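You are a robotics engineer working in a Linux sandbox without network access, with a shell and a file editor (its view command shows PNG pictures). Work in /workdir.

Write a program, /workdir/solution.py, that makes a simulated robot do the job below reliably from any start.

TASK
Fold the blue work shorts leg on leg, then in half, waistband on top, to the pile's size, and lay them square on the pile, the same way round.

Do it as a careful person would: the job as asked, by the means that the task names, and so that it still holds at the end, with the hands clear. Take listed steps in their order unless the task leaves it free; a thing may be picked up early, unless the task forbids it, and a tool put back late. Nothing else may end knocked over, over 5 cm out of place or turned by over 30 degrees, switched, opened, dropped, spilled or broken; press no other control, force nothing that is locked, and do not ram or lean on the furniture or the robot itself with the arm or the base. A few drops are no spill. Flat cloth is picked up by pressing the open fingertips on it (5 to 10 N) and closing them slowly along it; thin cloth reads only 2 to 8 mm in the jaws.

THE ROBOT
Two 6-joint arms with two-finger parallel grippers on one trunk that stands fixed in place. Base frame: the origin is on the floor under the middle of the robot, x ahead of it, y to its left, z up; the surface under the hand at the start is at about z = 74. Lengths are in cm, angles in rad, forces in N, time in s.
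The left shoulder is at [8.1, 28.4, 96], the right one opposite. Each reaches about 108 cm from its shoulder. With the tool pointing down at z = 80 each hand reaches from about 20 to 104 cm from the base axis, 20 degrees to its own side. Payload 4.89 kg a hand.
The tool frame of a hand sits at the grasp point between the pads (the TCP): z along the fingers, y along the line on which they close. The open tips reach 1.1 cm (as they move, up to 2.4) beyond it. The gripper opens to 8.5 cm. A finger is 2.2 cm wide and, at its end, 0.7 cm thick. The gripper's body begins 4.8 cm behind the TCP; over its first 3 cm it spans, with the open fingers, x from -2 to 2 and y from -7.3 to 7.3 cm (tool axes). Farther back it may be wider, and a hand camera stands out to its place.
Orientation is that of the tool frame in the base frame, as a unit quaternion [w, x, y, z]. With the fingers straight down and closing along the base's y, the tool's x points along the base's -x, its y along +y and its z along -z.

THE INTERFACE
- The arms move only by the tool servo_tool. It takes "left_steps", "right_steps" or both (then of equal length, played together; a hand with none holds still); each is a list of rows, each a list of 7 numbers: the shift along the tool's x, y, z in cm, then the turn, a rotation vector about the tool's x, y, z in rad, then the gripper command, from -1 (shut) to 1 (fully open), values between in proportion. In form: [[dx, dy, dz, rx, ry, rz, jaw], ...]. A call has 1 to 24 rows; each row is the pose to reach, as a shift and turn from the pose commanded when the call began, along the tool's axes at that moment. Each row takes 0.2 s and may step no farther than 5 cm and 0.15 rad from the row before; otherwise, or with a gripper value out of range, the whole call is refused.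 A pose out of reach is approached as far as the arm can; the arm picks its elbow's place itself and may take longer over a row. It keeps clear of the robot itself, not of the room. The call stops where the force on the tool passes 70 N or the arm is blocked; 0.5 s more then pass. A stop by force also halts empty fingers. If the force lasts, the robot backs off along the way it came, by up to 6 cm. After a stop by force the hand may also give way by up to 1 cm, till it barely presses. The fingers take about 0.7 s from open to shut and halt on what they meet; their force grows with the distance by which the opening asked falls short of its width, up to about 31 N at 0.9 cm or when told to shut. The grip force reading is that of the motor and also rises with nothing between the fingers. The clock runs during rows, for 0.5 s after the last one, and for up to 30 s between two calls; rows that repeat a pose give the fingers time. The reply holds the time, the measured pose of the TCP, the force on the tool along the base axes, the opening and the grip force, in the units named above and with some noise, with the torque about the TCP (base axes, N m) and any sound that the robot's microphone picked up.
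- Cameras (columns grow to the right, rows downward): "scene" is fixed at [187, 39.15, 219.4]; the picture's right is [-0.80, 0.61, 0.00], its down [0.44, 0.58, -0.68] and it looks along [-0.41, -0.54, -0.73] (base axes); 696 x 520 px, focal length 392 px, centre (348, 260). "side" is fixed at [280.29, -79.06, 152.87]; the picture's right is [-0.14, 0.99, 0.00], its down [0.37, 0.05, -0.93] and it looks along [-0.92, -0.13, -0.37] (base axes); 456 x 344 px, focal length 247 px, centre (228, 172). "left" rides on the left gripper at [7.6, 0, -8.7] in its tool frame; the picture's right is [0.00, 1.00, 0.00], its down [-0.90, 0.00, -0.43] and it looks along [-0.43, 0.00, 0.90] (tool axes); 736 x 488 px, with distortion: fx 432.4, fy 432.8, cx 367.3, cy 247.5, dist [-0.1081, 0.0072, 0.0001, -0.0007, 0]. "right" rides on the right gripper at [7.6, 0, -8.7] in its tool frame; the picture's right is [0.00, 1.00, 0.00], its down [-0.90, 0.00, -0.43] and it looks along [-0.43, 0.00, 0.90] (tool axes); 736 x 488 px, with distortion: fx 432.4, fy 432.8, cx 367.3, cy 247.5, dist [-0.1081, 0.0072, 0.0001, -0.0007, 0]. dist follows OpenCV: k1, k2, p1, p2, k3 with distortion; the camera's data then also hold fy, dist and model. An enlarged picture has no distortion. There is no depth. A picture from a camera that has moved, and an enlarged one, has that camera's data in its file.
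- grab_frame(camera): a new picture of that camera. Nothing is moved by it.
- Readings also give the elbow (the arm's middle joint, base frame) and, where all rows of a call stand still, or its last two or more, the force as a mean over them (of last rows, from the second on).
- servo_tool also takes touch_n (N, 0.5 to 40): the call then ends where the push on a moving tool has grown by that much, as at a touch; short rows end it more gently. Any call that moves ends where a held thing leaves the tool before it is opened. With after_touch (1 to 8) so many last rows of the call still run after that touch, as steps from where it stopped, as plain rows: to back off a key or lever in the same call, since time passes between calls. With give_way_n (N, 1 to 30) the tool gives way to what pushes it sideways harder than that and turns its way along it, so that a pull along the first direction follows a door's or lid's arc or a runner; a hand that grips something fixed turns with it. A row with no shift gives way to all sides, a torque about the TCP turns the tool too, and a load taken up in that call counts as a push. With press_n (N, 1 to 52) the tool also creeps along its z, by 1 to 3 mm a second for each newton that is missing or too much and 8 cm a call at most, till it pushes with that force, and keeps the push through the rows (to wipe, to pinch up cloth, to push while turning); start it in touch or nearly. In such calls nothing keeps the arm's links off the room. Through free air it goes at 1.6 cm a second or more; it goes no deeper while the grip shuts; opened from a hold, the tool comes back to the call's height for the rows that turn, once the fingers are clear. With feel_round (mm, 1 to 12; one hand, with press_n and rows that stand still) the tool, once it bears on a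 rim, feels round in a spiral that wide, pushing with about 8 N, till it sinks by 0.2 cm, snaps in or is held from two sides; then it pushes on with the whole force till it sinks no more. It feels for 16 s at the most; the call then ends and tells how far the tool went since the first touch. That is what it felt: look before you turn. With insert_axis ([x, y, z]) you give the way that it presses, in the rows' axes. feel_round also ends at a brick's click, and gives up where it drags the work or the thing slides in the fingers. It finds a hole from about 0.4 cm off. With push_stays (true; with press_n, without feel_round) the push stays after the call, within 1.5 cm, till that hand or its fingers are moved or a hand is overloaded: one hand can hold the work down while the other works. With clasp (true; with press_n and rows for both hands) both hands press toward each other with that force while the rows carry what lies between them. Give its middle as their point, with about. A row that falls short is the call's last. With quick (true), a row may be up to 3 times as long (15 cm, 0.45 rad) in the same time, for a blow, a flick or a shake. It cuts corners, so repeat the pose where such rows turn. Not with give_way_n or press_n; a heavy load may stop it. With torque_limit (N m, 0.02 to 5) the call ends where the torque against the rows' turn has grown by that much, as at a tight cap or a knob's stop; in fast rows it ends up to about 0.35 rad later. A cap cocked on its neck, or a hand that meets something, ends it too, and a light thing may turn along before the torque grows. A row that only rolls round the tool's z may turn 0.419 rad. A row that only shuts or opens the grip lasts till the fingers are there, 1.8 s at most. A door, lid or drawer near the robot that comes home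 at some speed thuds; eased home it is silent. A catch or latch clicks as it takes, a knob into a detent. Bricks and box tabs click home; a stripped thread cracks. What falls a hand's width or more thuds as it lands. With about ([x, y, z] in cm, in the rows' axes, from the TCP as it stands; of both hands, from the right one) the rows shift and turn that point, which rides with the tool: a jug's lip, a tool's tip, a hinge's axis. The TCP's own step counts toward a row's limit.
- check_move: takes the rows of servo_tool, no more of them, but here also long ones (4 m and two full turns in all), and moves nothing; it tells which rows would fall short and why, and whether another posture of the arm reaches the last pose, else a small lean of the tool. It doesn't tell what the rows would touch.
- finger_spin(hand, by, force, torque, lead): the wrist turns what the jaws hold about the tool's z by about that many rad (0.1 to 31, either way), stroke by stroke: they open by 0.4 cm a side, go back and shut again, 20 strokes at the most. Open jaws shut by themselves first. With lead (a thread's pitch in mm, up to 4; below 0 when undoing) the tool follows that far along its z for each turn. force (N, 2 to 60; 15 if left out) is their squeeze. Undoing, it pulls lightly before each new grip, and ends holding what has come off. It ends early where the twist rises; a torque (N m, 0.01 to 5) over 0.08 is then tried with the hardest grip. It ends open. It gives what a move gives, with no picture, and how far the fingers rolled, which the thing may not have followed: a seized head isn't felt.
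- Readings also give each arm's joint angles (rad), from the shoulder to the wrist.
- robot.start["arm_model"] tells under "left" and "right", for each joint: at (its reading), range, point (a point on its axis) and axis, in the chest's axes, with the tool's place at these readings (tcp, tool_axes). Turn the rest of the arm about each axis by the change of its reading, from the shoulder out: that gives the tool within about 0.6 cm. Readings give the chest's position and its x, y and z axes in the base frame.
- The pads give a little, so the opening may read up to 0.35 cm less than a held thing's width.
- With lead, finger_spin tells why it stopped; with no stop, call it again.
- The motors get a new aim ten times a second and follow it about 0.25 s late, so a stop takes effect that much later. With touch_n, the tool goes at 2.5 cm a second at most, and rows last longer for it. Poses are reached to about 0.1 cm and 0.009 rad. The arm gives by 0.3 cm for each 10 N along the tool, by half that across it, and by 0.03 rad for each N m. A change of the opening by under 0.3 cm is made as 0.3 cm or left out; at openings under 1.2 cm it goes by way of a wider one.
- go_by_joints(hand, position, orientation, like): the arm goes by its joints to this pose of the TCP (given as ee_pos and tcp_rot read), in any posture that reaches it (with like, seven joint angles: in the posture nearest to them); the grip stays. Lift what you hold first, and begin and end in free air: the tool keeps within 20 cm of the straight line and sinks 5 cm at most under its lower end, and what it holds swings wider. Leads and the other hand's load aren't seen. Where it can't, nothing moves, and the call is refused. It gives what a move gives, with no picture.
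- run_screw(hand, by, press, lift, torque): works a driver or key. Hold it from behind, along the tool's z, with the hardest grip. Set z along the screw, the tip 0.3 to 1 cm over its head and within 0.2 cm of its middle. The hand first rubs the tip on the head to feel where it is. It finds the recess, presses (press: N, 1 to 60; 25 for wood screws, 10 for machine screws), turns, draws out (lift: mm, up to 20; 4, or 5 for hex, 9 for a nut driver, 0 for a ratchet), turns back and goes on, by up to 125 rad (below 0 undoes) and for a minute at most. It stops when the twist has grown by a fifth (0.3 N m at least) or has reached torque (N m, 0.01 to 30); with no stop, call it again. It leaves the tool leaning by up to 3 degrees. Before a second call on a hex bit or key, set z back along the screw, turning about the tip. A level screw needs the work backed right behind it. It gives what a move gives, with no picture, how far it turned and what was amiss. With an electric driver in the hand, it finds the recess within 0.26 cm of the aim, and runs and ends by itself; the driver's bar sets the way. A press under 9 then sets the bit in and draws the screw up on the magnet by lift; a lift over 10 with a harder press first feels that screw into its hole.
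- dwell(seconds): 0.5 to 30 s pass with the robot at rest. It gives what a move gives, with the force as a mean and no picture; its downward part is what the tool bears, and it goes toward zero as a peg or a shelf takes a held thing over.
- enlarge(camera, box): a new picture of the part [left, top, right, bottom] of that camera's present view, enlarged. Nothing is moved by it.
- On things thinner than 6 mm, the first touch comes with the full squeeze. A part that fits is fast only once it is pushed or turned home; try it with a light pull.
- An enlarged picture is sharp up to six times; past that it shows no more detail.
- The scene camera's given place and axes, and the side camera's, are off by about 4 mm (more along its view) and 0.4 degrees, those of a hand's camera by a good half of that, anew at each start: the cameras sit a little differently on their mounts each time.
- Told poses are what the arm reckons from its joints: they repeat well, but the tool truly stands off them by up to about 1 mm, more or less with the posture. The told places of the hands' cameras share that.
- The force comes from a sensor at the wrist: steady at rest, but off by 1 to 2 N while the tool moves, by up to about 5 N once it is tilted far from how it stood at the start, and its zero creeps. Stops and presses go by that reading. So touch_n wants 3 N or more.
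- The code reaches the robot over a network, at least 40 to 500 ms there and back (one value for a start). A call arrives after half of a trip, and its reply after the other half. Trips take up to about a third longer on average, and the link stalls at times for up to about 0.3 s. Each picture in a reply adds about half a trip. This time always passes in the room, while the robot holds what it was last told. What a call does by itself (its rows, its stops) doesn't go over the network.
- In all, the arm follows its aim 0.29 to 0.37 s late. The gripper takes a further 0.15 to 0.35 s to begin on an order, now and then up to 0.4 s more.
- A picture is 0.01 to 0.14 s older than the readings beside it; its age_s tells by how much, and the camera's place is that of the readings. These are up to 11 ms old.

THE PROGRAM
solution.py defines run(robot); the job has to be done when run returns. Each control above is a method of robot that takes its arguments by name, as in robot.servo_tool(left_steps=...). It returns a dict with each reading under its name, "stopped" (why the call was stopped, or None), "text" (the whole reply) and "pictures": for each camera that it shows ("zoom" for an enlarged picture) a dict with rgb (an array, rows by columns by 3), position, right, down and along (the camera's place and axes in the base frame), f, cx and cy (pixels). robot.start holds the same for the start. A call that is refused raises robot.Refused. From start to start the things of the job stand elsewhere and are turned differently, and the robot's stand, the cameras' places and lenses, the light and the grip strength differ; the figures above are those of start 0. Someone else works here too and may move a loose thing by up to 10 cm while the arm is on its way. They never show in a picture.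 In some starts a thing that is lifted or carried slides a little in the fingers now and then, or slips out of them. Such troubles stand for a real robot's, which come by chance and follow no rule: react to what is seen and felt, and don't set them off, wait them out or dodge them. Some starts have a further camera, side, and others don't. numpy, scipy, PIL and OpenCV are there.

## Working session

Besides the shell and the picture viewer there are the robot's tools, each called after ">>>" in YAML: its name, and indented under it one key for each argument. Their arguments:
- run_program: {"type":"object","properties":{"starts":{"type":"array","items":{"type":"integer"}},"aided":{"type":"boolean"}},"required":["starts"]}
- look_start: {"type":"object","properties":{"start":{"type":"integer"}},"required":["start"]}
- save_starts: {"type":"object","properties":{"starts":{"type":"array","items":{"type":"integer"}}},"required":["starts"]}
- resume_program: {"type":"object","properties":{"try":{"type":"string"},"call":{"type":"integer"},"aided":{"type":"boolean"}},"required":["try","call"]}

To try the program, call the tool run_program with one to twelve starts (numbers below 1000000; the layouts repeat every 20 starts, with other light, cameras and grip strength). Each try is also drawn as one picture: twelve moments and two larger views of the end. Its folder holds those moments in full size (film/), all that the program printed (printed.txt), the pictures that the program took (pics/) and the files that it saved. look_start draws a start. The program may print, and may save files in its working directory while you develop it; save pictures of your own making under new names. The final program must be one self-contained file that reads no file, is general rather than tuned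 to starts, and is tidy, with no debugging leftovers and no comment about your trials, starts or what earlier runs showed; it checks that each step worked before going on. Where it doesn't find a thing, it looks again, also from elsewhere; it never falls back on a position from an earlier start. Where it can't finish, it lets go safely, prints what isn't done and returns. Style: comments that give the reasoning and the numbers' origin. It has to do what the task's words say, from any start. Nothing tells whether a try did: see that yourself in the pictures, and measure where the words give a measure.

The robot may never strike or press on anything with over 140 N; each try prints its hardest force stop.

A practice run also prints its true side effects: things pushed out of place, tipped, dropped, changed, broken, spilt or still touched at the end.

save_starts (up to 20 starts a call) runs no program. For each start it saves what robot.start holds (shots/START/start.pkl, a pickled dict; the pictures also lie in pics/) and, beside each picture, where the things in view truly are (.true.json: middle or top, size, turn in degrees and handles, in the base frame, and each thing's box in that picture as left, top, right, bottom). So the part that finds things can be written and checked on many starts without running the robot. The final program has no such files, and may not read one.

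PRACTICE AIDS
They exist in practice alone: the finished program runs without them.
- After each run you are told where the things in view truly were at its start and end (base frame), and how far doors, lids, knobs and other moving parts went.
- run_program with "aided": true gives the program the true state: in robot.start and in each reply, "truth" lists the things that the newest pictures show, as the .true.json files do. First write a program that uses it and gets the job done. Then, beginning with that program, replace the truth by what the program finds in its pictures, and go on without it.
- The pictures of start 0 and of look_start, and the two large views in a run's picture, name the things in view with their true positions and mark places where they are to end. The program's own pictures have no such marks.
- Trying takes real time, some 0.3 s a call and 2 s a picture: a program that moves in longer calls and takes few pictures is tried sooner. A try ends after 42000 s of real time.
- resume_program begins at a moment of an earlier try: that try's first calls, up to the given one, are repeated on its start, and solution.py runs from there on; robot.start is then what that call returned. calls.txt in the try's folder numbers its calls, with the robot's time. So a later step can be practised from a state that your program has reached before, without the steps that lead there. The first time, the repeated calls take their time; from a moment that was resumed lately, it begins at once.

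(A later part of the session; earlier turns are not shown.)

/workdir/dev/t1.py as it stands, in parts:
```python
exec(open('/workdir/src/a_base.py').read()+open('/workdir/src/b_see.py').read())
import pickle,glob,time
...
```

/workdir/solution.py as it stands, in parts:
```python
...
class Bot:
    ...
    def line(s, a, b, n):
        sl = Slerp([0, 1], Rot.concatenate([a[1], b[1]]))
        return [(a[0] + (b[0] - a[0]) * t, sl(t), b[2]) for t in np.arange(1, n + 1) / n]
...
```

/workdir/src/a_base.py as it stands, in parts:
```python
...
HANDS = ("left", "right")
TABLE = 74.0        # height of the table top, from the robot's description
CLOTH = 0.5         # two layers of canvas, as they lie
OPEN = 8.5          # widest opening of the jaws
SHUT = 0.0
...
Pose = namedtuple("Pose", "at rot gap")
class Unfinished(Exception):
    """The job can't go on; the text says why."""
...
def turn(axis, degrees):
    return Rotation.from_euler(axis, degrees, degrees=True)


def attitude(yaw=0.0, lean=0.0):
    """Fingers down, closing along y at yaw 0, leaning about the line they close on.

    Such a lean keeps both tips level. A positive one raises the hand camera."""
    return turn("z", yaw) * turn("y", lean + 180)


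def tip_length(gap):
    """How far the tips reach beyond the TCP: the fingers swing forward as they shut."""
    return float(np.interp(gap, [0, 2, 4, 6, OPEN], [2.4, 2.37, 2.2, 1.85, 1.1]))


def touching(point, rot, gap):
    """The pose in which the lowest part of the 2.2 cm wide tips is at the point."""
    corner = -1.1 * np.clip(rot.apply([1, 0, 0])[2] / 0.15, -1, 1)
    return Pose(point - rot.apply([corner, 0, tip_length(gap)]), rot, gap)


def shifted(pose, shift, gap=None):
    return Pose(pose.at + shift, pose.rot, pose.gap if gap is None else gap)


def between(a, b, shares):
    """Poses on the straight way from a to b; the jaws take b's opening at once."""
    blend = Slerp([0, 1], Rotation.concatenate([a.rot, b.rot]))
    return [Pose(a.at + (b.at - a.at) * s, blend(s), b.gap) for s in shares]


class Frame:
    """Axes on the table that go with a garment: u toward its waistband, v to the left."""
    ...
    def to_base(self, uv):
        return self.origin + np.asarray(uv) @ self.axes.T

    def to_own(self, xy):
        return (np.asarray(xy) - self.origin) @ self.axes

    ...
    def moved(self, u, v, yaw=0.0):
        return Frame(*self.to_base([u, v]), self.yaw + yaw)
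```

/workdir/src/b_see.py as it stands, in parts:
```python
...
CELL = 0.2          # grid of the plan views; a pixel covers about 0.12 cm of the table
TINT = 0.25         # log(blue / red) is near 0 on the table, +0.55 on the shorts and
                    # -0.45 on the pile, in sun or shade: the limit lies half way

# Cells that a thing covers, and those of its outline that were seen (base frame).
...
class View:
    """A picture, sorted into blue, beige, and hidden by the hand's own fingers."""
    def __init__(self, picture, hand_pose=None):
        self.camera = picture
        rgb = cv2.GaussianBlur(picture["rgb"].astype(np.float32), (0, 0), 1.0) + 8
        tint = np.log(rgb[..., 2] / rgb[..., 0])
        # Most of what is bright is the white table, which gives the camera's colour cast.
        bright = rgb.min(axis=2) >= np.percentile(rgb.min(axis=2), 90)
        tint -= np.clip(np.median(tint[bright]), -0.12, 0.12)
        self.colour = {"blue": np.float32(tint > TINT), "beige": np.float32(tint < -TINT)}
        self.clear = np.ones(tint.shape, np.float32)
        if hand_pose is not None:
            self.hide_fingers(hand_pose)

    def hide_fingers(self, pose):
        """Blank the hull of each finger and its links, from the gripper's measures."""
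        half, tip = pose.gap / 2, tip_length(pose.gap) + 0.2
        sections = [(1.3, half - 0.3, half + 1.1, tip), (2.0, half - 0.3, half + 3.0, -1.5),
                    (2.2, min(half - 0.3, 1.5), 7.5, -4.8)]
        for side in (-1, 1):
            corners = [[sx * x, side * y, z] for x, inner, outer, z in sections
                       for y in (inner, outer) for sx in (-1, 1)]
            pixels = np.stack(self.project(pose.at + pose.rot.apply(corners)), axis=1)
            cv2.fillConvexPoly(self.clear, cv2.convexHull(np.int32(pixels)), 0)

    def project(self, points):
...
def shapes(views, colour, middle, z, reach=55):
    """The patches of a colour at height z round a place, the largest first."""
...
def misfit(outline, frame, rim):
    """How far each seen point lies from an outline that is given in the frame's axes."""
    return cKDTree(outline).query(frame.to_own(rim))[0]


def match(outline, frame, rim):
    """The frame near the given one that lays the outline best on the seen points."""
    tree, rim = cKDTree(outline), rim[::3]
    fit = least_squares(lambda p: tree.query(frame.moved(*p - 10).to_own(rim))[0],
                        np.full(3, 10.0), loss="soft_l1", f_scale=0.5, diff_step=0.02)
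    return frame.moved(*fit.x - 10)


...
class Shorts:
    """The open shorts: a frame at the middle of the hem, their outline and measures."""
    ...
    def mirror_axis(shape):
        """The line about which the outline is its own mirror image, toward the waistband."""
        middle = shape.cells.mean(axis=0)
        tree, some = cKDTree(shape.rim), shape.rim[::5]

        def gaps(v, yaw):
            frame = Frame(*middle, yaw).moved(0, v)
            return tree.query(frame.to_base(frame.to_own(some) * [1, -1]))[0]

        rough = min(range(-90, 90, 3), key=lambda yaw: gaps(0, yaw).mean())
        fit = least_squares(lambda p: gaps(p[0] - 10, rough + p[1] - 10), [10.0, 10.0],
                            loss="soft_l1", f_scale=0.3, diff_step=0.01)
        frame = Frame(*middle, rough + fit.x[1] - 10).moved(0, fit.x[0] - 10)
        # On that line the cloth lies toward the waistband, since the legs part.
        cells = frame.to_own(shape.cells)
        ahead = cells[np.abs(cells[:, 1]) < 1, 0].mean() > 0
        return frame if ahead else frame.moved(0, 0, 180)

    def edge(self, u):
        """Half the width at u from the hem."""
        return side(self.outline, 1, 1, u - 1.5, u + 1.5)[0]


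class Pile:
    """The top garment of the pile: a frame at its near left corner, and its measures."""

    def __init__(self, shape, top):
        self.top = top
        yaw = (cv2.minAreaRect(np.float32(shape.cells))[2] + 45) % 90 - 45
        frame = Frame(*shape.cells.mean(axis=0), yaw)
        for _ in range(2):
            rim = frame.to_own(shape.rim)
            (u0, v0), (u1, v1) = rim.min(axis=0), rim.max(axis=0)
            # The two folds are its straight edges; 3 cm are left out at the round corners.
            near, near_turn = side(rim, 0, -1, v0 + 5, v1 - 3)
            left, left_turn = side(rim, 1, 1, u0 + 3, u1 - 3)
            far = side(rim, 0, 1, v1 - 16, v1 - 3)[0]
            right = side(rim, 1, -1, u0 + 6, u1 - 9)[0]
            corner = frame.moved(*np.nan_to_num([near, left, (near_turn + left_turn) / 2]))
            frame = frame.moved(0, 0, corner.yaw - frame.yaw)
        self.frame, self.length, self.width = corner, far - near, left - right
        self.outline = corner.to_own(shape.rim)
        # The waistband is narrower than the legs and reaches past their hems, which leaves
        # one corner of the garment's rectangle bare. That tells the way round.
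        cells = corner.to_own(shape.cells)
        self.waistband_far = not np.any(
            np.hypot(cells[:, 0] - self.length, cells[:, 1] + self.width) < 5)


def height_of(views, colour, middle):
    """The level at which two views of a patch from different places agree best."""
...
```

View /workdir/dev/a.png

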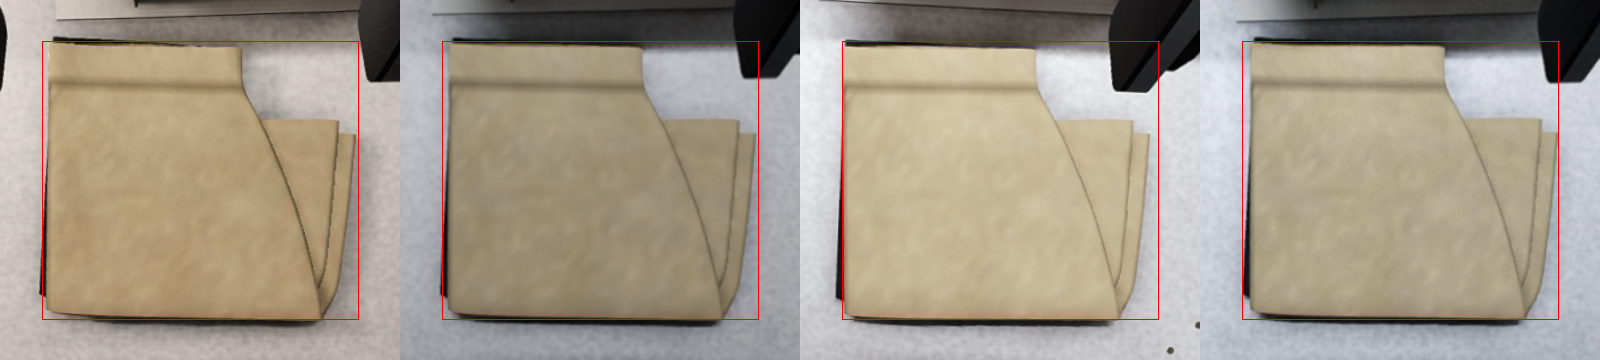

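```bash
cd /workdir/src; python3 - <<'E'
s=open('b_see.py').read()
s=s.replace('''TINT = 0.25         # log(blue / red) is near 0 on the table, +0.55 on the shorts and
                    # -0.45 on the pile, in sun or shade: the limit lies half way
''','''# The tint log(blue / green) hardly changes with the light. It is 0 on the white table,
# about +0.35 on the shorts and -0.2 on the pile; the limits lie half way.
BLUE, BEIGE = 0.17, -0.1
''')
s=s.replace("np.log(rgb[..., 2] / rgb[..., 0])","np.log(rgb[..., 2] / rgb[..., 1])").replace("-0.12, 0.12)","-0.08, 0.08)")
s=s.replace('np.float32(tint > TINT), "beige": np.float32(tint < -TINT)','np.float32(tint > BLUE), "beige": np.float32(tint < BEIGE)')
s=s.replace('''        sections = [(1.3, half - 0.3, half + 1.1, tip), (2.0, half - 0.3, half + 3.0, -1.5),
                    (2.2, min(half - 0.3, 1.5), 7.5, -4.8)]
        for side in (-1, 1):
            corners = [[sx * x, side * y, z] for x, inner, outer, z in sections
                       for y in (inner, outer) for sx in (-1, 1)]
            pixels = np.stack(self.project(pose.at + pose.rot.apply(corners)), axis=1)
            cv2.fillConvexPoly(self.clear, cv2.convexHull(np.int32(pixels)), 0)
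''','''        # Cuts across a finger from tip to body: half width, inner and outer face, tool z.
        cuts = [(1.3, half - 0.2, half + 1.1, tip), (1.6, half - 0.2, half + 2.0, tip - 3.5),
                (2.2, min(half - 0.2, 2.5), 7.5, -4.8)]
        for sign, stretch in itertools.product((-1, 1), (cuts[:2], cuts[1:])):
            corners = [[face * x, sign * y, z] for x, inner, outer, z in stretch
                       for y in (inner, outer) for face in (-1, 1)]
            pixels = np.stack(self.project(pose.at + pose.rot.apply(corners)), axis=1)
            cv2.fillConvexPoly(self.clear, cv2.convexHull(np.int32(pixels)), 0)
''')
s=s.replace('''    def __init__(self, shape, top):
        self.top = top
''','''    def __init__(self, shape, level):
        # Its outline runs half way up the top garment, whose layers are 1.6 cm thick.
        self.level, self.top = level, level + 0.9
        self.middle = shape.cells.mean(axis=0)
''').replace("frame = Frame(*shape.cells.mean(axis=0), yaw)","frame = Frame(*self.middle, yaw)")
s=s.replace('''def match(outline, frame, rim):
    """The frame near the given one that lays the outline best on the seen points."""
    tree, rim = cKDTree(outline), rim[::3]
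    fit = least_squares(lambda p: tree.query(frame.moved(*p - 10).to_own(rim))[0],
                        np.full(3, 10.0), loss="soft_l1", f_scale=0.5, diff_step=0.02)
    return frame.moved(*fit.x - 10)
''','''def minimise(gaps, count):
    """The small changes (cm, degrees) that make the gaps least, heedless of outliers."""
    def slopes(p):      # over a whole cell, since finer steps only see the grid
        return np.transpose([(gaps(p + d) - gaps(p - d)) / (2 * CELL) for d in np.eye(count) * CELL])

    return least_squares(gaps, np.zeros(count), slopes, loss="soft_l1", f_scale=0.3).x


def match(outline, frame, rim):
    """The frame that lays an outline best on the seen points, up to 12 cm from the given one."""
    tree, some = cKDTree(outline), rim[::4]

    def gaps(trial):
        return tree.query(trial.to_own(some))[0]

    steps = np.arange(-12, 12.1, 1.5)
    rough = min((frame.moved(u, v) for u in steps for v in steps),
                key=lambda trial: np.minimum(gaps(trial), 3).mean())
    return rough.moved(*minimise(lambda p: gaps(rough.moved(*p)), 3))
''')
s=s.replace('''        fit = least_squares(lambda p: gaps(p[0] - 10, rough + p[1] - 10), [10.0, 10.0],
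                            loss="soft_l1", f_scale=0.3, diff_step=0.01)
        frame = Frame(*middle, rough + fit.x[1] - 10).moved(0, fit.x[0] - 10)
''','''        v, more = minimise(lambda p: gaps(p[0], rough + p[1]), 2)
        frame = Frame(*middle, rough + more).moved(0, v)
''')
open('b_see.py','w').write(s)
E
cat > c_move.py <<'E'
# ---------------------------------------------------------------- moving

class Reach:
    """Joint angles and clearances of the two arms, from the robot's own arm model.

    The hands work 22 cm apart and across the robot's middle, so how each one leans
    decides whether the arms get past each other."""

    # Radii of the links, in the order of links(); with them the robot's own check
    # lets the arms come within 1.3 cm of each other and 2 cm of themselves.
    RADII = np.array([6.5, 6.5, 5.5, 6.0, 4.3, 5.0, 5.0, 4.5, 3.0, 2.5])
    ENOUGH = 2.5        # more room than this is no better

    def __init__(self, start):
        self.chest = np.array(start["chest position"]), np.array(start["chest axes"]).T
        self.model = {}
        for hand in HANDS:
            model = {key: np.array(value) for key, value in start["arm_model"][hand].items()}
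            moving = model["range"][:, 1] > model["range"][:, 0]
            for key in ("at", "range", "point", "axis"):
                model[key] = model[key][moving]
            self.model[hand] = model

    def forward(self, hand, angles):
        """TCP, tool axes, and the joints' points and axes, for rows of joint angles."""
        model, (shift, rot) = self.model[hand], self.chest
        rot = np.tile(rot, (len(angles), 1, 1))
        points, axes = [], []
        for axis, point, change in zip(model["axis"], model["point"], (angles - model["at"]).T):
            points.append(rot @ point + shift)
            axes.append(rot @ axis)
            rot = rot @ Rotation.from_rotvec(np.outer(change, axis)).as_matrix()
            shift = points[-1] - rot @ point
        return (rot @ model["tcp"] + shift, rot @ model["tool_axes"].T,
                np.stack(points, axis=1), np.stack(axes, axis=1))

    def solve(self, hand, poses):
        """Joint angles by damped least squares, and the room left to the joints' ends."""
        model, lever = self.model[hand], 30     # 1 rad of the tool weighs as 30 cm
        at, rot = np.array([p.at for p in poses]), Rotation.concatenate([p.rot for p in poses])
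        angles = np.tile(model["at"], (len(poses), 1))
        for _ in range(60):
            tcp, tool, points, axes = self.forward(hand, angles)
            error = np.hstack([at - tcp, lever * (rot * Rotation.from_matrix(tool).inv()).as_rotvec()])
            effect = np.concatenate([np.cross(axes, tcp[:, None] - points), lever * axes], axis=2)
            step = np.linalg.solve(effect @ effect.transpose(0, 2, 1) + 4 * np.eye(6),
                                   effect @ error[..., None])[..., 0]
            step *= 0.3 / np.maximum(0.3, np.abs(step).max(axis=1, keepdims=True))
            angles = np.clip(angles + step, *model["range"].T)
        # 0.1 rad from a joint's end counts like 1 cm of room.
        room = 10 * np.abs(angles[..., None] - model["range"]).min(axis=(1, 2))
        missed = np.linalg.norm(error, axis=1)
        return angles, np.where(missed > 0.1, -1 - missed, room)

    def links(self, hand, angles):
        """Points along the axis of each link: pose, link, point, xyz."""
        tcp, tool, joint, _ = self.forward(hand, angles)
        base, shoulder, elbow, wrist1, wrist2, wrist3 = joint.transpose(1, 0, 2)
        offset = shoulder - base
        flange = tcp + tool @ [0, 0, -24.2]
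        ends = [(base - [0, 0, 16], base + [0, 0, 2]), (base, shoulder),
                (shoulder, elbow + 0.95 * offset), (elbow + 0.95 * offset, elbow), (elbow, wrist1),
                (wrist1, wrist2), (wrist2 + 0.15 * (wrist2 - flange), flange)]
        ends += [(tcp + tool @ a, tcp + tool @ b) for a, b in (
            ([0, 0, -26], [0, 0, -9]), ([0, -4, -7], [0, 4, -7]), ([7.6, 0, -9.5], [5, 0, -10.5]))]
        ends = np.array(ends).transpose(2, 0, 1, 3)
        shares = np.linspace(0, 1, 10)[:, None]
        return ends[:, :, :1] * (1 - shares) + ends[:, :, 1:] * shares

    def clearance(self, links_a, part_a, links_b, part_b):
        """The least gap between some links of one arm and some of another, for each pose."""
        a, b = links_a[:, part_a, None, :, None], links_b[:, None, part_b, None, :]
        gaps = np.sqrt(((a - b) ** 2).sum(axis=-1).min(axis=(-1, -2)))
        return (gaps - self.RADII[part_a, None] - self.RADII[None, part_b]).min(axis=(1, 2))

    def choose(self, options):
        """From each hand's (cost, choice, poses), the cheapest pair that has room.

        The poses of all options run in step. Gives the choices and the room in cm."""
        links, room = {}, {}
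        for hand in HANDS:
            angles, free = self.solve(hand, [p for option in options[hand] for p in option[2]])
            parts = self.links(hand, angles)
            # The wrist and the hand against the same arm's shoulder and upper arm.
            free = np.minimum(free, self.clearance(parts, slice(6, 10), parts, slice(0, 3)) - 2)
            links[hand] = np.split(parts, len(options[hand]))
            room[hand] = [part.min() for part in np.split(free, len(options[hand]))]
        best, whole = None, slice(0, 10)
        for (i, left), (k, right) in itertools.product(*(enumerate(options[h]) for h in HANDS)):
            free, cost = min(room["left"][i], room["right"][k], self.ENOUGH), left[0] + right[0]
            if best is None or free - cost > best[0]:
                apart = self.clearance(links["left"][i], whole, links["right"][k], whole)
                free = min(free, apart.min() - 1.3)
                if best is None or free - cost > best[0]:
                    best = free - cost, {"left": left[1], "right": right[1]}, free
        return best[1:]


class Arms:
    """Moves the hands along poses in the base frame, and takes their pictures."""

    def __init__(self, robot):
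        self.robot, self.reading = robot, dict(robot.start)
        self.pose = {hand: self.measured(hand) for hand in HANDS}
        self.reach = Reach(robot.start)

    def measured(self, hand):
        w, x, y, z = self.reading[hand + "_tcp_rot"]
        return Pose(np.array(self.reading[hand + "_ee_pos"], float),
                    Rotation.from_quat([x, y, z, w]), self.reading[hand + "_gripper_width"])

    def holds(self, hand):
        """Shut jaws read 2 mm or more with cloth between them, and nothing without."""
        return self.pose[hand].gap == SHUT and self.measured(hand).gap > 0.2

    def view(self, camera):
        picture = self.robot.grab_frame(camera=camera)["pictures"][camera]
        return View(picture, self.measured(camera) if camera in HANDS else None)

    def rows(self, hand, poses):
        now = self.pose[hand]
        back = now.rot.inv()
        return [[*map(float, back.apply(p.at - now.at)), *map(float, (back * p.rot).as_rotvec()),
                 float(np.clip(2 * p.gap / OPEN - 1, -1, 1))] for p in poses]

    def play(self, ways, **manner):
        """Run one pose a row for each hand. Gives why the robot stopped early, or None."""
        for first in range(0, max(map(len, ways.values())), 24):
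            part = {hand: way[first:first + 24] for hand, way in ways.items()}
            reply = self.robot.servo_tool(
                **{hand + "_steps": self.rows(hand, way) for hand, way in part.items()}, **manner)
            self.reading.update(reply)
            for hand, way in part.items():
                # Rows count from the commanded pose. It lies where the hand is, and deeper
                # by the arm's give (about 0.025 cm a newton) when the hand presses.
                found = self.measured(hand)
                astray = (found.rot.inv() * way[-1].rot).magnitude() > 0.03 or reply["stopped"]
                self.pose[hand] = Pose(found.at - [0, 0, 0.025 * manner.get("press_n", 0)],
                                       found.rot if astray else way[-1].rot, way[-1].gap)
            if reply["stopped"]:
                return reply["stopped"]
        return None

    def through(self, stops, step=4.0):
        """Poses, row by row, that take the hands straight from stop to stop, in step."""
        ways, last = {hand: [] for hand in stops}, {hand: self.pose[hand] for hand in stops}
        for goals in zip(*stops.values()):
            goals = dict(zip(stops, goals))
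            rows = max(max(np.linalg.norm(goals[h].at - last[h].at) / step,
                           (last[h].rot.inv() * goals[h].rot).magnitude() / 0.12) for h in stops)
            shares = np.linspace(0, 1, int(rows) + 2)[1:]
            for hand in stops:
                ways[hand] += between(last[hand], goals[hand], shares)
            last = goals
        return ways

    def try_go(self, stops, step=4.0):
        """Go through free air. Gives what went wrong, or None."""
        stopped = self.play(self.through(stops, step))
        short = max(np.linalg.norm(self.pose[hand].at - way[-1].at) for hand, way in stops.items())
        return stopped or (f"a hand fell {short:.0f} cm short" if short > 1.5 else None)

    def go(self, stops, step=4.0):
        trouble = self.try_go(stops, step)
        if trouble:
            raise Unfinished(f"the arms can't make a move ({trouble})")


E
cat > d_job.py <<'E'
# ---------------------------------------------------------------- finding things

LOOK_Z = TABLE + 42     # a hand camera sees 50 x 70 cm from here, over all that stands about


def look_pose(frame, u, v, z=LOOK_Z):
    """The camera looks 25 degrees past the fingers; this lean takes most of that back."""
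    return Pose(frame.point(u, v, z), frame.rot * attitude(0, 15), OPEN)


def rise_and_go(arms, goals):
    """Up first, so that the way across passes over everything on the table."""
    stops = {}
    for hand, goal in goals.items():
        now = arms.pose[hand]
        up = max(0, min(goal.at[2], TABLE + 30) - now.at[2])
        stops[hand] = [shifted(now, np.append(0.3 * (goal.at - now.at)[:2], up)), goal]
    return arms.try_go(stops)


def shorts_hints(arms):
    """Where to look for the shorts: large blue patches in the room's cameras, then a sweep."""
    for camera in ("scene", "side"):
        if camera in arms.robot.start["pictures"]:
            for shape in shapes([arms.view(camera)], "blue", (60, 0), TABLE, 60)[:1]:
                if shape.area > 800:    # a third of the open shorts, should an arm hide the rest
                    yield shape.cells.mean(axis=0)
    yield from ((50, 0), (50, 30), (50, -30), (70, 0))


def find_shorts(arms, last_seen=None):
    """Measure the open shorts with both hand cameras, each over one half."""
    for middle in itertools.chain([] if last_seen is None else [last_seen], shorts_hints(arms)):
        for _ in range(2):
            place = Frame(*middle)
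            rise_and_go(arms, {"left": look_pose(place, -3, 16), "right": look_pose(place, -3, -16)})
            found = shapes([arms.view(hand) for hand in HANDS], "blue", middle, TABLE + CLOTH)
            if not found or found[0].area < 400:
                break
            if found[0].seen > 0.85:
                shorts = Shorts(found[0])
                if shorts.skew > 1 or not shorts.length > 30:
                    raise Unfinished("the blue shorts don't lie flat and open")
                return shorts
            middle = found[0].cells.mean(axis=0)    # partly out of sight: look again from there
    raise Unfinished("the blue shorts were not found")


def find_pile(arms, places):
    """Measure the pile with the right hand's camera, searching round the places in turn."""
    def candidate(views, middle, z):
        # About half as wide and long as the open shorts; the flat carton is larger.
        found = [s for s in shapes(views, "beige", middle, z, 40) if 250 < s.area < 1100]
        return min(found, key=lambda s: np.linalg.norm(s.cells.mean(axis=0) - middle), default=None)

    def view_from(middle, v):
        rise_and_go(arms, {"right": look_pose(Frame(*middle), 6, v, LOOK_Z + 4)})
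        return arms.view("right")

    for place in places:
        shape = candidate([view_from(place, 0)], place, TABLE + 2)
        if shape is None:
            continue
        middle = shape.cells.mean(axis=0)
        views = [view_from(middle, v) for v in (7, -7)]
        level = height_of(views, "beige", middle)
        shape = candidate(views, middle, level)
        if shape is not None and shape.seen > 0.85 and level > TABLE + 0.8:
            pile = Pile(shape, level)
            if 20 < pile.length < 36 and 22 < pile.width < 40:
                return pile
    raise Unfinished("the pile was not found")


def pile_places(first):
    """A first guess, then the table round it, one camera's width apart."""
    return [np.add(first, step) for step in ((0, 0), (0, -22), (22, 0), (22, 25), (22, -22))]


def lies_as_seen(arms, outline, frame, z):
    """Do the hand cameras show the cloth's edges where they were? Also gives those edges."""
    rims = {}
    for hand in HANDS:
        found = shapes([arms.view(hand)], "blue", arms.pose[hand].at, z, 22)
        rims[hand] = found[0].rim if found else np.empty((0, 2))
    rim = np.vstack(list(rims.values()))
    return len(rim) > 60 and np.percentile(misfit(outline, frame, rim), 70) < 1.2, rims


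# ---------------------------------------------------------------- pinching

def press(arms, **manner):
    """Press the open tips on the cloth, till both hands feel the table under it."""
    for _ in range(3):
        stopped = arms.play({hand: [arms.pose[hand]] * 5 for hand in HANDS}, **manner)
        if stopped:
            raise Unfinished(f"pressing on the cloth was stopped ({stopped})")
        if all(arms.reading[hand + "_wrist_force"][2] > 4 for hand in HANDS):
            return
    raise Unfinished("the hands find no table under the cloth")


def pinch(arms, inward, **manner):
    """Shut slowly while pressing; inward moves each hand by that share of the closing."""
    ways = {}
    for hand in HANDS:
        start = arms.pose[hand]
        ways[hand] = []
        for gap in [*np.linspace(start.gap, 0.4, 8)[1:], SHUT, SHUT]:
            # The tips grow longer as they shut, so the hand draws back by as much.
            back = start.rot.apply([0, 0, tip_length(start.gap) - tip_length(gap)])
            shift = back + inward[hand] * (start.gap - max(gap, 0.4))
            # The jaws can't be set finely under 1.2 cm, so from there they are just shut.
            ways[hand].append(shifted(start, shift, gap if gap > 1.2 else SHUT))
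    arms.play(ways, **manner)
    return all(arms.holds(hand) for hand in HANDS)


def let_go(arms, gap=4.0, rise=6.0):
    """Open where the hands are and draw them up out of the cloth."""
    now = arms.pose
    arms.play({hand: [shifted(now[hand], [0, 0, z], max(gap, now[hand].gap))
                      for z in (0.2, 0.4, 0.6, 1.5, 3, rise)] for hand in HANDS})


# ---------------------------------------------------------------- leg on leg

EDGE_GAP = 3.4      # opening for a pinch at the edge; a wider one leaves a flap turned over
OVERSHOOT = 0.5     # the top half needs this much more way, for the bend below the tips
EDGE_YAW = {"left": 0, "right": 0}


def edge_grasp(shorts, hand, u, edge, lean):
    """Tips just over the cloth, the outer one 3 mm outside its left edge."""
    rot = shorts.frame.rot * attitude(EDGE_YAW[hand], lean)
    point = shorts.frame.point(u, edge, TABLE + 0.7) + rot.apply([0, 0.3 - EDGE_GAP / 2, 0])
    return touching(point, rot, EDGE_GAP)


def arc_over(frame, hand, start, roll):
    """From a pinch on the left half to its mirror image on the right half.

    The arc is flatter than a half circle, so that the cloth stays slack and the lower
    half isn't pulled. The hand rolls its wrist ahead of the cloth on the way, which
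    also takes it clear of the other arm, and ends with the tips 2 cm over the table."""
    u, v = frame.to_own(start.at[:2])
    way = []
    for share in np.linspace(0, 1, 25)[1:]:
        swing = np.pi * share
        at = frame.point(u, v * np.cos(swing) - OVERSHOOT * share,
                         start.at[2] + 0.65 * v * abs(np.sin(swing)) ** 1.3 + 1.9 * share)
        rolled = turn("x", np.interp(share, [0, 0.25, 0.7, 1], [0, roll, roll, 0]))
        rolled = rolled * turn("z", EDGE_YAW[hand] * (np.cos(swing) - 1))
        way.append(Pose(at, frame.rot * rolled * frame.rot.inv() * start.rot, SHUT))
    return way


def wipe_out(frame, start, sign):
    """Open a little and go out over the edge, which lays the pinched strip flat.

    The tips stay just over the cloth; any lower they would drag the top layer."""
    return [shifted(start, frame.rot.apply([0, sign * out, up]), 2.5) for out, up in
            ((0, 0), (1, 0), (2, 0.1), (3, 0.3), (4, 0.8), (4.5, 2), (4.5, 4))]


def fold_legs(arms, shorts):
    """Lay the left half on the right half. False: not done, the shorts lie open again."""
    frame = shorts.frame
    # Near enough to the hem and to the waistband that the corners follow the hands.
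    spots = {"left": shorts.length - 8.5, "right": 3.5}
    options = {hand: [] for hand in HANDS}
    for hand, usual in (("left", 20), ("right", 35)):
        for lean, roll in itertools.product((0, 8, -8, 16, -16, 24, -24), (usual, usual - 20)):
            grasp = edge_grasp(shorts, hand, spots[hand], shorts.edge(spots[hand]), lean)
            arc = arc_over(frame, hand, grasp, roll)
            poses = [shifted(grasp, [0, 0, 3]), grasp, *arc[2::3], wipe_out(frame, arc[-1], -1)[-1]]
            options[hand].append((0.04 * abs(lean) + 0.02 * (usual - roll), (lean, roll), poses))
    choice, room = arms.reach.choose(options)
    if room < -1:
        raise Unfinished("the arms can't reach round the shorts where they lie")

    def grasps(edges):
        return {h: edge_grasp(shorts, h, spots[h], edges[h], choice[h][0]) for h in HANDS}

    # The right hand comes in low and from the side, under the left arm.
    edges = {hand: shorts.edge(spots[hand]) for hand in HANDS}
    left, right = (shifted(pose, [0, 0, 3]) for pose in grasps(edges).values())
    arms.go({"left": [shifted(left, [0, 0, 14]), shifted(left, [0, 0, 3]), left],
             "right": [Pose(right.at + [4, -30, 10], turn("x", 20) * right.rot, EDGE_GAP),
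                       Pose(right.at + [0, -8, 2], turn("x", 15) * right.rot, EDGE_GAP), right]})
    unmoved, rims = lies_as_seen(arms, shorts.outline, frame, TABLE + CLOTH)
    if not unmoved:
        return False
    for hand, u in spots.items():       # from so near, the edge is seen to 1 mm
        near = side(frame.to_own(rims[hand]), 1, 1, u - 1.5, u + 1.5)[0]
        if abs(near - edges[hand]) < 1.2:
            edges[hand] = near
    arms.go({hand: [pose] for hand, pose in grasps(edges).items()}, step=1.5)
    press(arms, press_n=7)
    # The inner tip stays put while the outer one scoops the edge toward it.
    inward = {hand: arms.pose[hand].rot.apply([0, -0.5, 0]) for hand in HANDS}
    if not (lies_as_seen(arms, shorts.outline, frame, TABLE + CLOTH)[0]
            and pinch(arms, inward, press_n=7)):
        let_go(arms, EDGE_GAP, 4)
        return False
    arcs = {hand: arc_over(frame, hand, arms.pose[hand], choice[hand][1]) for hand in HANDS}
    stopped = arms.play(arcs)
    if stopped or not all(arms.holds(hand) for hand in HANDS):
        raise Unfinished(f"the left leg was lost on the way ({stopped})")
    arms.play({hand: wipe_out(frame, arms.pose[hand], -1) for hand in HANDS})
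    return True


class Packet:
    """The shorts folded leg on leg. Its frame lies at the hem, on the centre fold."""

    def __init__(self, shape, shorts):
        self.length, self.width = shorts.length, shorts.half_width
        crotch = shorts.outline[np.abs(shorts.outline[:, 1]) < 0.3, 0].min()
        fold = np.column_stack([np.arange(crotch, self.length, CELL)] * 2) * [1, 0]
        half = np.vstack([shorts.outline[shorts.outline[:, 1] < 0], fold])
        self.frame = match(half, shorts.frame, shape.rim)
        self.outline = self.frame.to_own(shape.rim)
        # Where both halves lie true on each other, the outline is that of one half.
        self.error = np.percentile(misfit(half, self.frame, shape.rim), 98)
        self.left = side(self.outline, 1, 1, crotch + 2, self.length - 2)[0]

    def right(self, u):
        return side(self.outline, 1, -1, u - 1.5, u + 1.5)[0]


def find_packet(arms, shorts, frame):
    """Look at the once folded shorts with the left hand's camera, and check the fold."""
    for _ in range(3):
        # The narrow waist half is to show in the gap between the fingers.
        rise_and_go(arms, {"left": look_pose(frame, 21, -12), "right": look_pose(frame, 21, -52)})
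        found = shapes([arms.view("left")], "blue", frame.to_base([24, -15]), TABLE + 2 * CLOTH)
        if not found:
            break
        packet = Packet(found[0], shorts)
        if found[0].seen > 0.85:
            if packet.error > 2.5:
                raise Unfinished("the legs don't lie true on each other")
            return packet
        frame = packet.frame
    raise Unfinished("the folded shorts were not found again")


# ---------------------------------------------------------------- in half and onto the pile

FOLD_GAP = 6.0      # wide enough to gather all four layers
CAMERA_SIDE = {"left": 90, "right": -90}    # yaw: closing along u, cameras facing each other
INSET = 3.7         # of the pinches from the packet's sides, so that the corners hardly droop
BITE = 2.2          # the fold's rim comes to lie this far behind the tips
# Path of the tips (u, height over the pile) in hanging lengths; see lay_way().
TRAIL = ((1.05, 1.0), (0.97, 0.68), (0.6, 0.42), (0.27, 0.16))
LAST_HEIGHT = 2.0


def fold_grasp(packet, hand, drop, lean):
    """Tips just over the second fold line. The wrists lean outward, away from each other."""
    u = packet.length - drop
    v = packet.left - INSET - 0.5 if hand == "left" else packet.right(u) + INSET - 0.5
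    rot = packet.frame.rot * attitude(CAMERA_SIDE[hand], lean)
    return touching(packet.frame.point(u, v, TABLE + 1.3), rot, FOLD_GAP), v


def lay_way(pile, hand, v, drop, lean, pitch):
    """Poses from hanging over the pile's far edge to lying down at its near edge.

    The hands first go nearly straight down, till both hanging parts lie on the pile,
    and then toward the robot, dragging them taut. The fingers start out pointing ahead,
    which spares reach and keeps the wrists from what stands behind the pile, and end at
    the given pitch."""
    tips = [(u * drop, h * drop) for u, h in TRAIL] + [(BITE, LAST_HEIGHT)]
    way = []
    for (u, height), share in zip(tips, (0, 0.1, 0.6, 1, 1)):
        ahead = turn("y", -(25 + (pitch - 25) * share))
        rot = pile.frame.rot * ahead * attitude(CAMERA_SIDE[hand], lean)
        way.append(touching(pile.frame.point(u, v, pile.top + height), rot, SHUT))
    return way


def release_way(pile, start, back):
    """Open with the far finger staying put, then back over the fold and up."""
    return [shifted(start, pile.frame.rot.apply([-u * back, 0, up]), 3.5) for u, up in
            ((0.15, 0.1), (0.35, 0.2), (0.6, 0.3), (0.85, 0.8), (1, 2), (0.8, 4))]


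def plan_lay(arms, pile, offsets, drop, leans, grasps):
    """Choose each hand's lean, last pitch and way back, as the arms have room."""
    options = {hand: [] for hand in HANDS}
    for hand in HANDS:
        for lean, pitch, back in itertools.product(leans[hand], (25, 10, -5, -20), (4, 0)):
            way = lay_way(pile, hand, offsets[hand], drop, lean, pitch)
            poses = [*grasps(hand, lean), *way, release_way(pile, way[-1], back)[4]]
            cost = 0.03 * abs(lean - 40) + 0.03 * (25 - pitch) + 0.2 * (4 - back)
            options[hand].append((cost, (lean, pitch, back), poses))
    choice, room = arms.reach.choose(options)
    if room < -1:
        raise Unfinished("the arms can't reach the pile where it lies")
    return choice


def fold_onto_pile(arms, packet, pile):
    """Fold in half and lay on the pile. False: not begun, the packet lies as it did."""
    drop = pile.length - 0.5      # the round of the fold adds about that much
    # The packet is a little wider than the pile looks from above: share the difference.
    shift = (packet.width - pile.width) * 0.3 - packet.left
    offsets = {hand: fold_grasp(packet, hand, drop, 40)[1] + shift for hand in HANDS}

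    def grasps(hand, lean):
        grasp = fold_grasp(packet, hand, drop, lean)[0]
        return [grasp, shifted(grasp, [0, 0, drop])]

    choice = plan_lay(arms, pile, offsets, drop, {"left": (40, 50), "right": (40, 30)}, grasps)
    grasp = {hand: fold_grasp(packet, hand, drop, choice[hand][0])[0] for hand in HANDS}
    arms.go({hand: [shifted(pose, [0, 0, 12])] for hand, pose in grasp.items()})
    if not lies_as_seen(arms, packet.outline, packet.frame, TABLE + 2 * CLOTH)[0]:
        return False
    arms.go({hand: [shifted(pose, [0, 0, 3]), pose] for hand, pose in grasp.items()}, step=3)
    down = np.mean([pose.rot.inv().apply([0, 0, -1]) for pose in grasp.values()], axis=0)
    manner = {"press_n": 8, "insert_axis": [float(x) for x in down / np.linalg.norm(down)]}
    press(arms, **manner)
    if not pinch(arms, {hand: np.zeros(3) for hand in HANDS}, **manner):
        let_go(arms, FOLD_GAP)
        return False

    def ways():
        return {h: lay_way(pile, h, offsets[h], drop, *choice[h][:2]) for h in HANDS}

    def carry(stops, step):
        trouble = arms.try_go(stops, step)
        if trouble or not all(arms.holds(hand) for hand in HANDS):
            raise Unfinished(f"the shorts slipped or the arms were held up ({trouble})")

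    hover = {hand: way[0] for hand, way in ways().items()}
    carry({hand: [shifted(pose, [0, 0, 2]), shifted(pose, [0, 0, hover[hand].at[2] - pose.at[2]])]
           for hand, pose in arms.pose.items()}, 3)
    # Easing in and out keeps the hanging ends from swinging.
    ease = (1 - np.cos(np.linspace(0, np.pi, 21)[1:])) / 2
    carry({hand: between(arms.pose[hand], hover[hand], ease) for hand in HANDS}, 4.8)
    carry({hand: way[1:] for hand, way in ways().items()}, 1.9)
    arms.play({hand: release_way(pile, arms.pose[hand], choice[hand][2]) for hand in HANDS})
    return True


def inspect(arms, pile):
    """Take the hands away and measure how the shorts lie on the pile."""
    left, right = arms.pose["left"], arms.pose["right"]
    arms.try_go({"left": [shifted(left, [10, 6, 5]), shifted(left, [22, 30, 20], OPEN)],
                 "right": [shifted(right, [8, 0, 6]), shifted(right, [12, 0, 22], OPEN)]})
    rise_and_go(arms, {"right": look_pose(Frame(*pile.middle), 6, 0, LOOK_Z + 4)})
    found = shapes([arms.view("right")], "blue", pile.middle, pile.top + 1, 35)
    if not found:
        raise Unfinished("the shorts aren't seen on the pile")
    low, high = np.percentile(pile.frame.to_own(found[0].rim), [0.5, 99.5], axis=0)
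    return {"near": -low[0], "far": high[0] - pile.length,
            "left": high[1], "right": -low[1] - pile.width}


def do_job(arms):
    shorts = find_shorts(arms)
    pile = find_pile(arms, pile_places(shorts.frame.to_base([15, -shorts.half_width - 25])))
    if not pile.waistband_far or max(abs(shorts.frame.yaw), abs(pile.frame.yaw)) > 30:
        raise Unfinished("the shorts and the pile are turned too far from each other")
    for _ in range(4):
        if fold_legs(arms, shorts):
            break
        shorts = find_shorts(arms, shorts.frame.to_base([shorts.length / 2, 0]))
    else:
        raise Unfinished("the left leg could not be picked up")
    frame = shorts.frame
    for _ in range(4):
        packet = find_packet(arms, shorts, frame)
        pile = find_pile(arms, pile_places(pile.middle))
        if fold_onto_pile(arms, packet, pile):
            break
        frame = packet.frame
    else:
        raise Unfinished("the folded legs could not be picked up")
    print(inspect(arms, pile))


def run(robot):
    arms = Arms(robot)
    try:
        do_job(arms)
    except (Unfinished, robot.Refused) as why:
        print(f"Not done: {why}.")
        let_go(arms)
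E
cat > z_dev.py <<'E'


# ======== development overlay
import time as _t
np.set_printoptions(precision=2, suppress=True, linewidth=200)
def _truth(robot, tag, cam='scene'):
    rep = robot.grab_frame(camera=cam)
    t = rep.get('truth')
    if t is None: return
    t = t['things'] if isinstance(t, dict) else t
    for o in t:
        if 'blue work' in o['name']:
            print('  TRUTH', tag, o['own_corners'], 'neck', o['neck'], 'top', o['top_z'], flush=True)
def _zoom(robot, P, half=35):
    c = robot.start['pictures'].get('scene') or _S['scene']; d = np.array(P, float) - c['position']; z = d @ c['along']
    u = d @ c['right'] / z * c['f'] + c['cx']; v = d @ c['down'] / z * c['f'] + c['cy']; r = half / z * c['f']
    Hh, W = c['rgb'].shape[:2]
    robot.enlarge(camera='scene', box=[int(max(0, u - r)), int(max(0, v - r * .75)), int(min(W, u + r)), int(min(Hh, v + r * .75))])
_play = Arms.play
def _play2(self, ways, **m):
    import inspect as I
    r = _play(self, ways, **m); l = self.reading
    who = [f.function for f in I.stack()[1:4] if f.function not in ('try_go', 'go')][0]
    off = max(np.linalg.norm(self.pose[h].at - w[-1].at) for h, w in ways.items())
    if r or who not in ('rise_and_go',) or off > .5:
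        print(f"[{who}] t={l['time']} {r or ''} off={off:.1f}", *[f"| {l[h+'_ee_pos']} F={l[h+'_wrist_force']} w={l[h+'_gripper_width']}" for h in ways], flush=True)
    ex = [x for x in l['text'].split('\n') if any(k in x for k in ('short', 'sound', 'slid', 'slip', 'left the'))]
    if ex: print('   !', ex, flush=True)
    if who in ('carry', 'fold_legs', 'fold_onto_pile', 'smooth') and any(self.pose[h].gap < 3.6 for h in ways) and l['left_gripper_width'] < 3.9 and not (who == 'fold_legs' and self.pose['left'].gap > 3):
        _truth(self.robot, who); _zoom(self.robot, (self.pose['left'].at + self.pose['right'].at) / 2 * [1, 1, 0] + [3, 0, 82])
    return r
Arms.play = _play2
_choose = Reach.choose
def _choose2(self, o):
    t = _t.process_time(); r = _choose(self, o); print('choose', r[0], round(r[1], 1), f'cpu {_t.process_time()-t:.1f}', flush=True); return r
Reach.choose = _choose2
def _wrap(name, show):
    f = globals()[name]
    def g(*a, **k):
        r = f(*a, **k); print(name, show(r), flush=True); return r
    globals()[name] = g
_fr = lambda f: f'{f.origin} {f.yaw:.1f}'
_wrap('find_shorts', lambda s: f'{_fr(s.frame)} L{s.length:.1f} hw{s.half_width:.1f} skew{s.skew:.2f}')
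_wrap('find_pile', lambda p: f'{_fr(p.frame)} L{p.length:.1f} W{p.width:.1f} top{p.top:.1f} {p.waistband_far}')
_wrap('find_packet', lambda p: f'{_fr(p.frame)} err{p.error:.2f} left{p.left:.2f} right{p.right(21):.2f} {p.right(3):.2f}')
_wrap('lies_as_seen', lambda r: (r[0], [len(x) for x in r[1].values()]))
_run = run
def run(robot):
    variant(robot); _run(robot)
    try:
        _truth(robot, 'end', 'right')
    except Exception as e: print(e)
def variant(robot): pass
E
cat > mk.sh <<'E'
#!/bin/sh
# mk.sh [extra files]: builds solution.py from the parts
cd /workdir/src; cat a_base.py b_see.py c_move.py d_job.py "$@" > ../solution.py
E
chmod +x mk.sh; ./mk.sh; cd ..; python3 dev/t1.py | cut -c1-260
```

```text
20 rough [2336, 187] [25. -1.] A2443 seen1.00 err [0.08 0.03] -0.03 L47.2 hw31.5 skew0.13 e 31.21 22.21 | hover 0.06/0.14 22.34 0.09/0.29 31.29 | pile A663 s0.84 [-14.01  15.67] -1.56 L27.2 W29.9 True z76.4 t1.2
23 rough [2407, 833, 458] [22. -0.] A2484 seen1.00 err [0.14 0.09] -0.23 L47.6 hw31.5 skew0.09 e 31.46 22.55 | hover 0.06/0.06 22.45 0.14/0.29 31.50 | pile A686 s0.89 [-13.5   15.66] -1.29 L26.9 W29.6 True z76.2 t1.2
25 rough [2196, 76] [24. -2.] A2485 seen1.00 err [-0.17 -0.23] -0.12 L47.7 hw31.5 skew0.16 e 31.38 22.45 | hover 0.13/0.19 22.66 0.16/0.26 31.72 | pile A695 s0.88 [-13.82  15.53] -0.54 L27.2 W-0.1 False z76.4 t1.2
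26 rough [2416, 274, 52] [23.  1.] A2476 seen1.00 err [ 0.28 -0.19] -0.21 L47.5 hw31.4 skew0.12 e 31.15 22.53 | hover 0.12/0.22 22.76 0.19/0.37 31.60 | pile A712 s0.91 [-13.56  15.54] -1.19 L27.3 W30.0 True z76.4 t1.1
29 rough [2208, 144, 107] [24.  2.] A2492 seen1.00 err [ 0.08 -0.25] -0.25 L47.7 hw31.5 skew0.13 e 31.48 22.49 | hover 0.32/0.48 22.96 0.17/0.38 31.47 | pile A724 s1.00 [-13.5   15.49] -1.43 L27.2 W29.8 True z76.2 t1.0
30 rough [2399, 689, 196] [24. -0.] A2478 seen1.00 err [-0.17 -0.42] -0.10 L47.5 hw31.6 skew0.12 e 31.48 22.48 | hover 0.17/0.36 22.90 0.02/0.19 31.64 | pile A721 s1.00 [-13.52  15.34] -1.14 L27.2 W29.7 True z76.2 t0.9
32 rough [2296, 343, 60] [22.  0.] A2506 seen1.00 err [-0.24  0.07] -0.21 L47.9 hw31.6 skew0.10 e 31.42 22.73 | hover 0.05/0.16 22.77 0.11/0.16 31.68 | pile A741 s0.97 [-13.98  15.75] -0.48 L27.5 W30.1 True z77.0 t1.0
34 rough [2313, 282, 39] [23.  1.] A2421 seen1.00 err [ 0.03 -0.02] 0.07 L47.1 hw31.0 skew0.11 e 30.97 22.05 | hover 0.20/0.33 22.45 0.22/0.40 31.53 | pile A695 s0.90 [-13.69  15.72] -0.63 L26.9 W29.5 True z75.8 t1.1
35 rough [2339, 238, 25] [23.  0.] A2426 seen1.00 err [ 0.39 -0.13] -0.07 L47.1 hw31.3 skew0.21 e 31.21 22.18 | hover 0.47/0.61 22.67 0.10/0.22 31.28 | pile A620 s0.81 [-13.98  15.15] -1.01 L27.0 W29.4 True z75.8 t1.0
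36 rough [2419, 50] [20.  1.] A2459 seen1.00 err [ 0.03 -0.11] -0.01 L47.6 hw31.2 skew0.03 e 31.10 22.37 | hover 0.13/0.13 22.61 0.29/0.49 31.60 | pile A719 s1.00 [-13.89  15.68] -0.13 L27.3 W29.7 True z76.0 t1.1
37 rough [2471, 1283, 561] [20. -1.] A2485 seen1.00 err [ 0.23 -0.4 ] -0.18 L47.6 hw31.7 skew0.21 e 31.67 22.83 | hover 0.22/0.49 23.01 0.22/0.42 31.57 | pile A721 s1.00 [-13.55  15.05] -0.84 L27.2 W29.7 True z76.0 t1.1
38 rough [2399, 462, 114] [20. -1.] A2444 seen1.00 err [ 0.27 -0.07] -0.09 L47.2 hw31.6 skew0.13 e 31.43 22.23 | hover 0.31/0.51 22.60 0.29/0.50 31.19 | pile A712 s0.92 [-13.95  15.27] -0.52 L27.3 W29.7 True z76.2 t1.1
```

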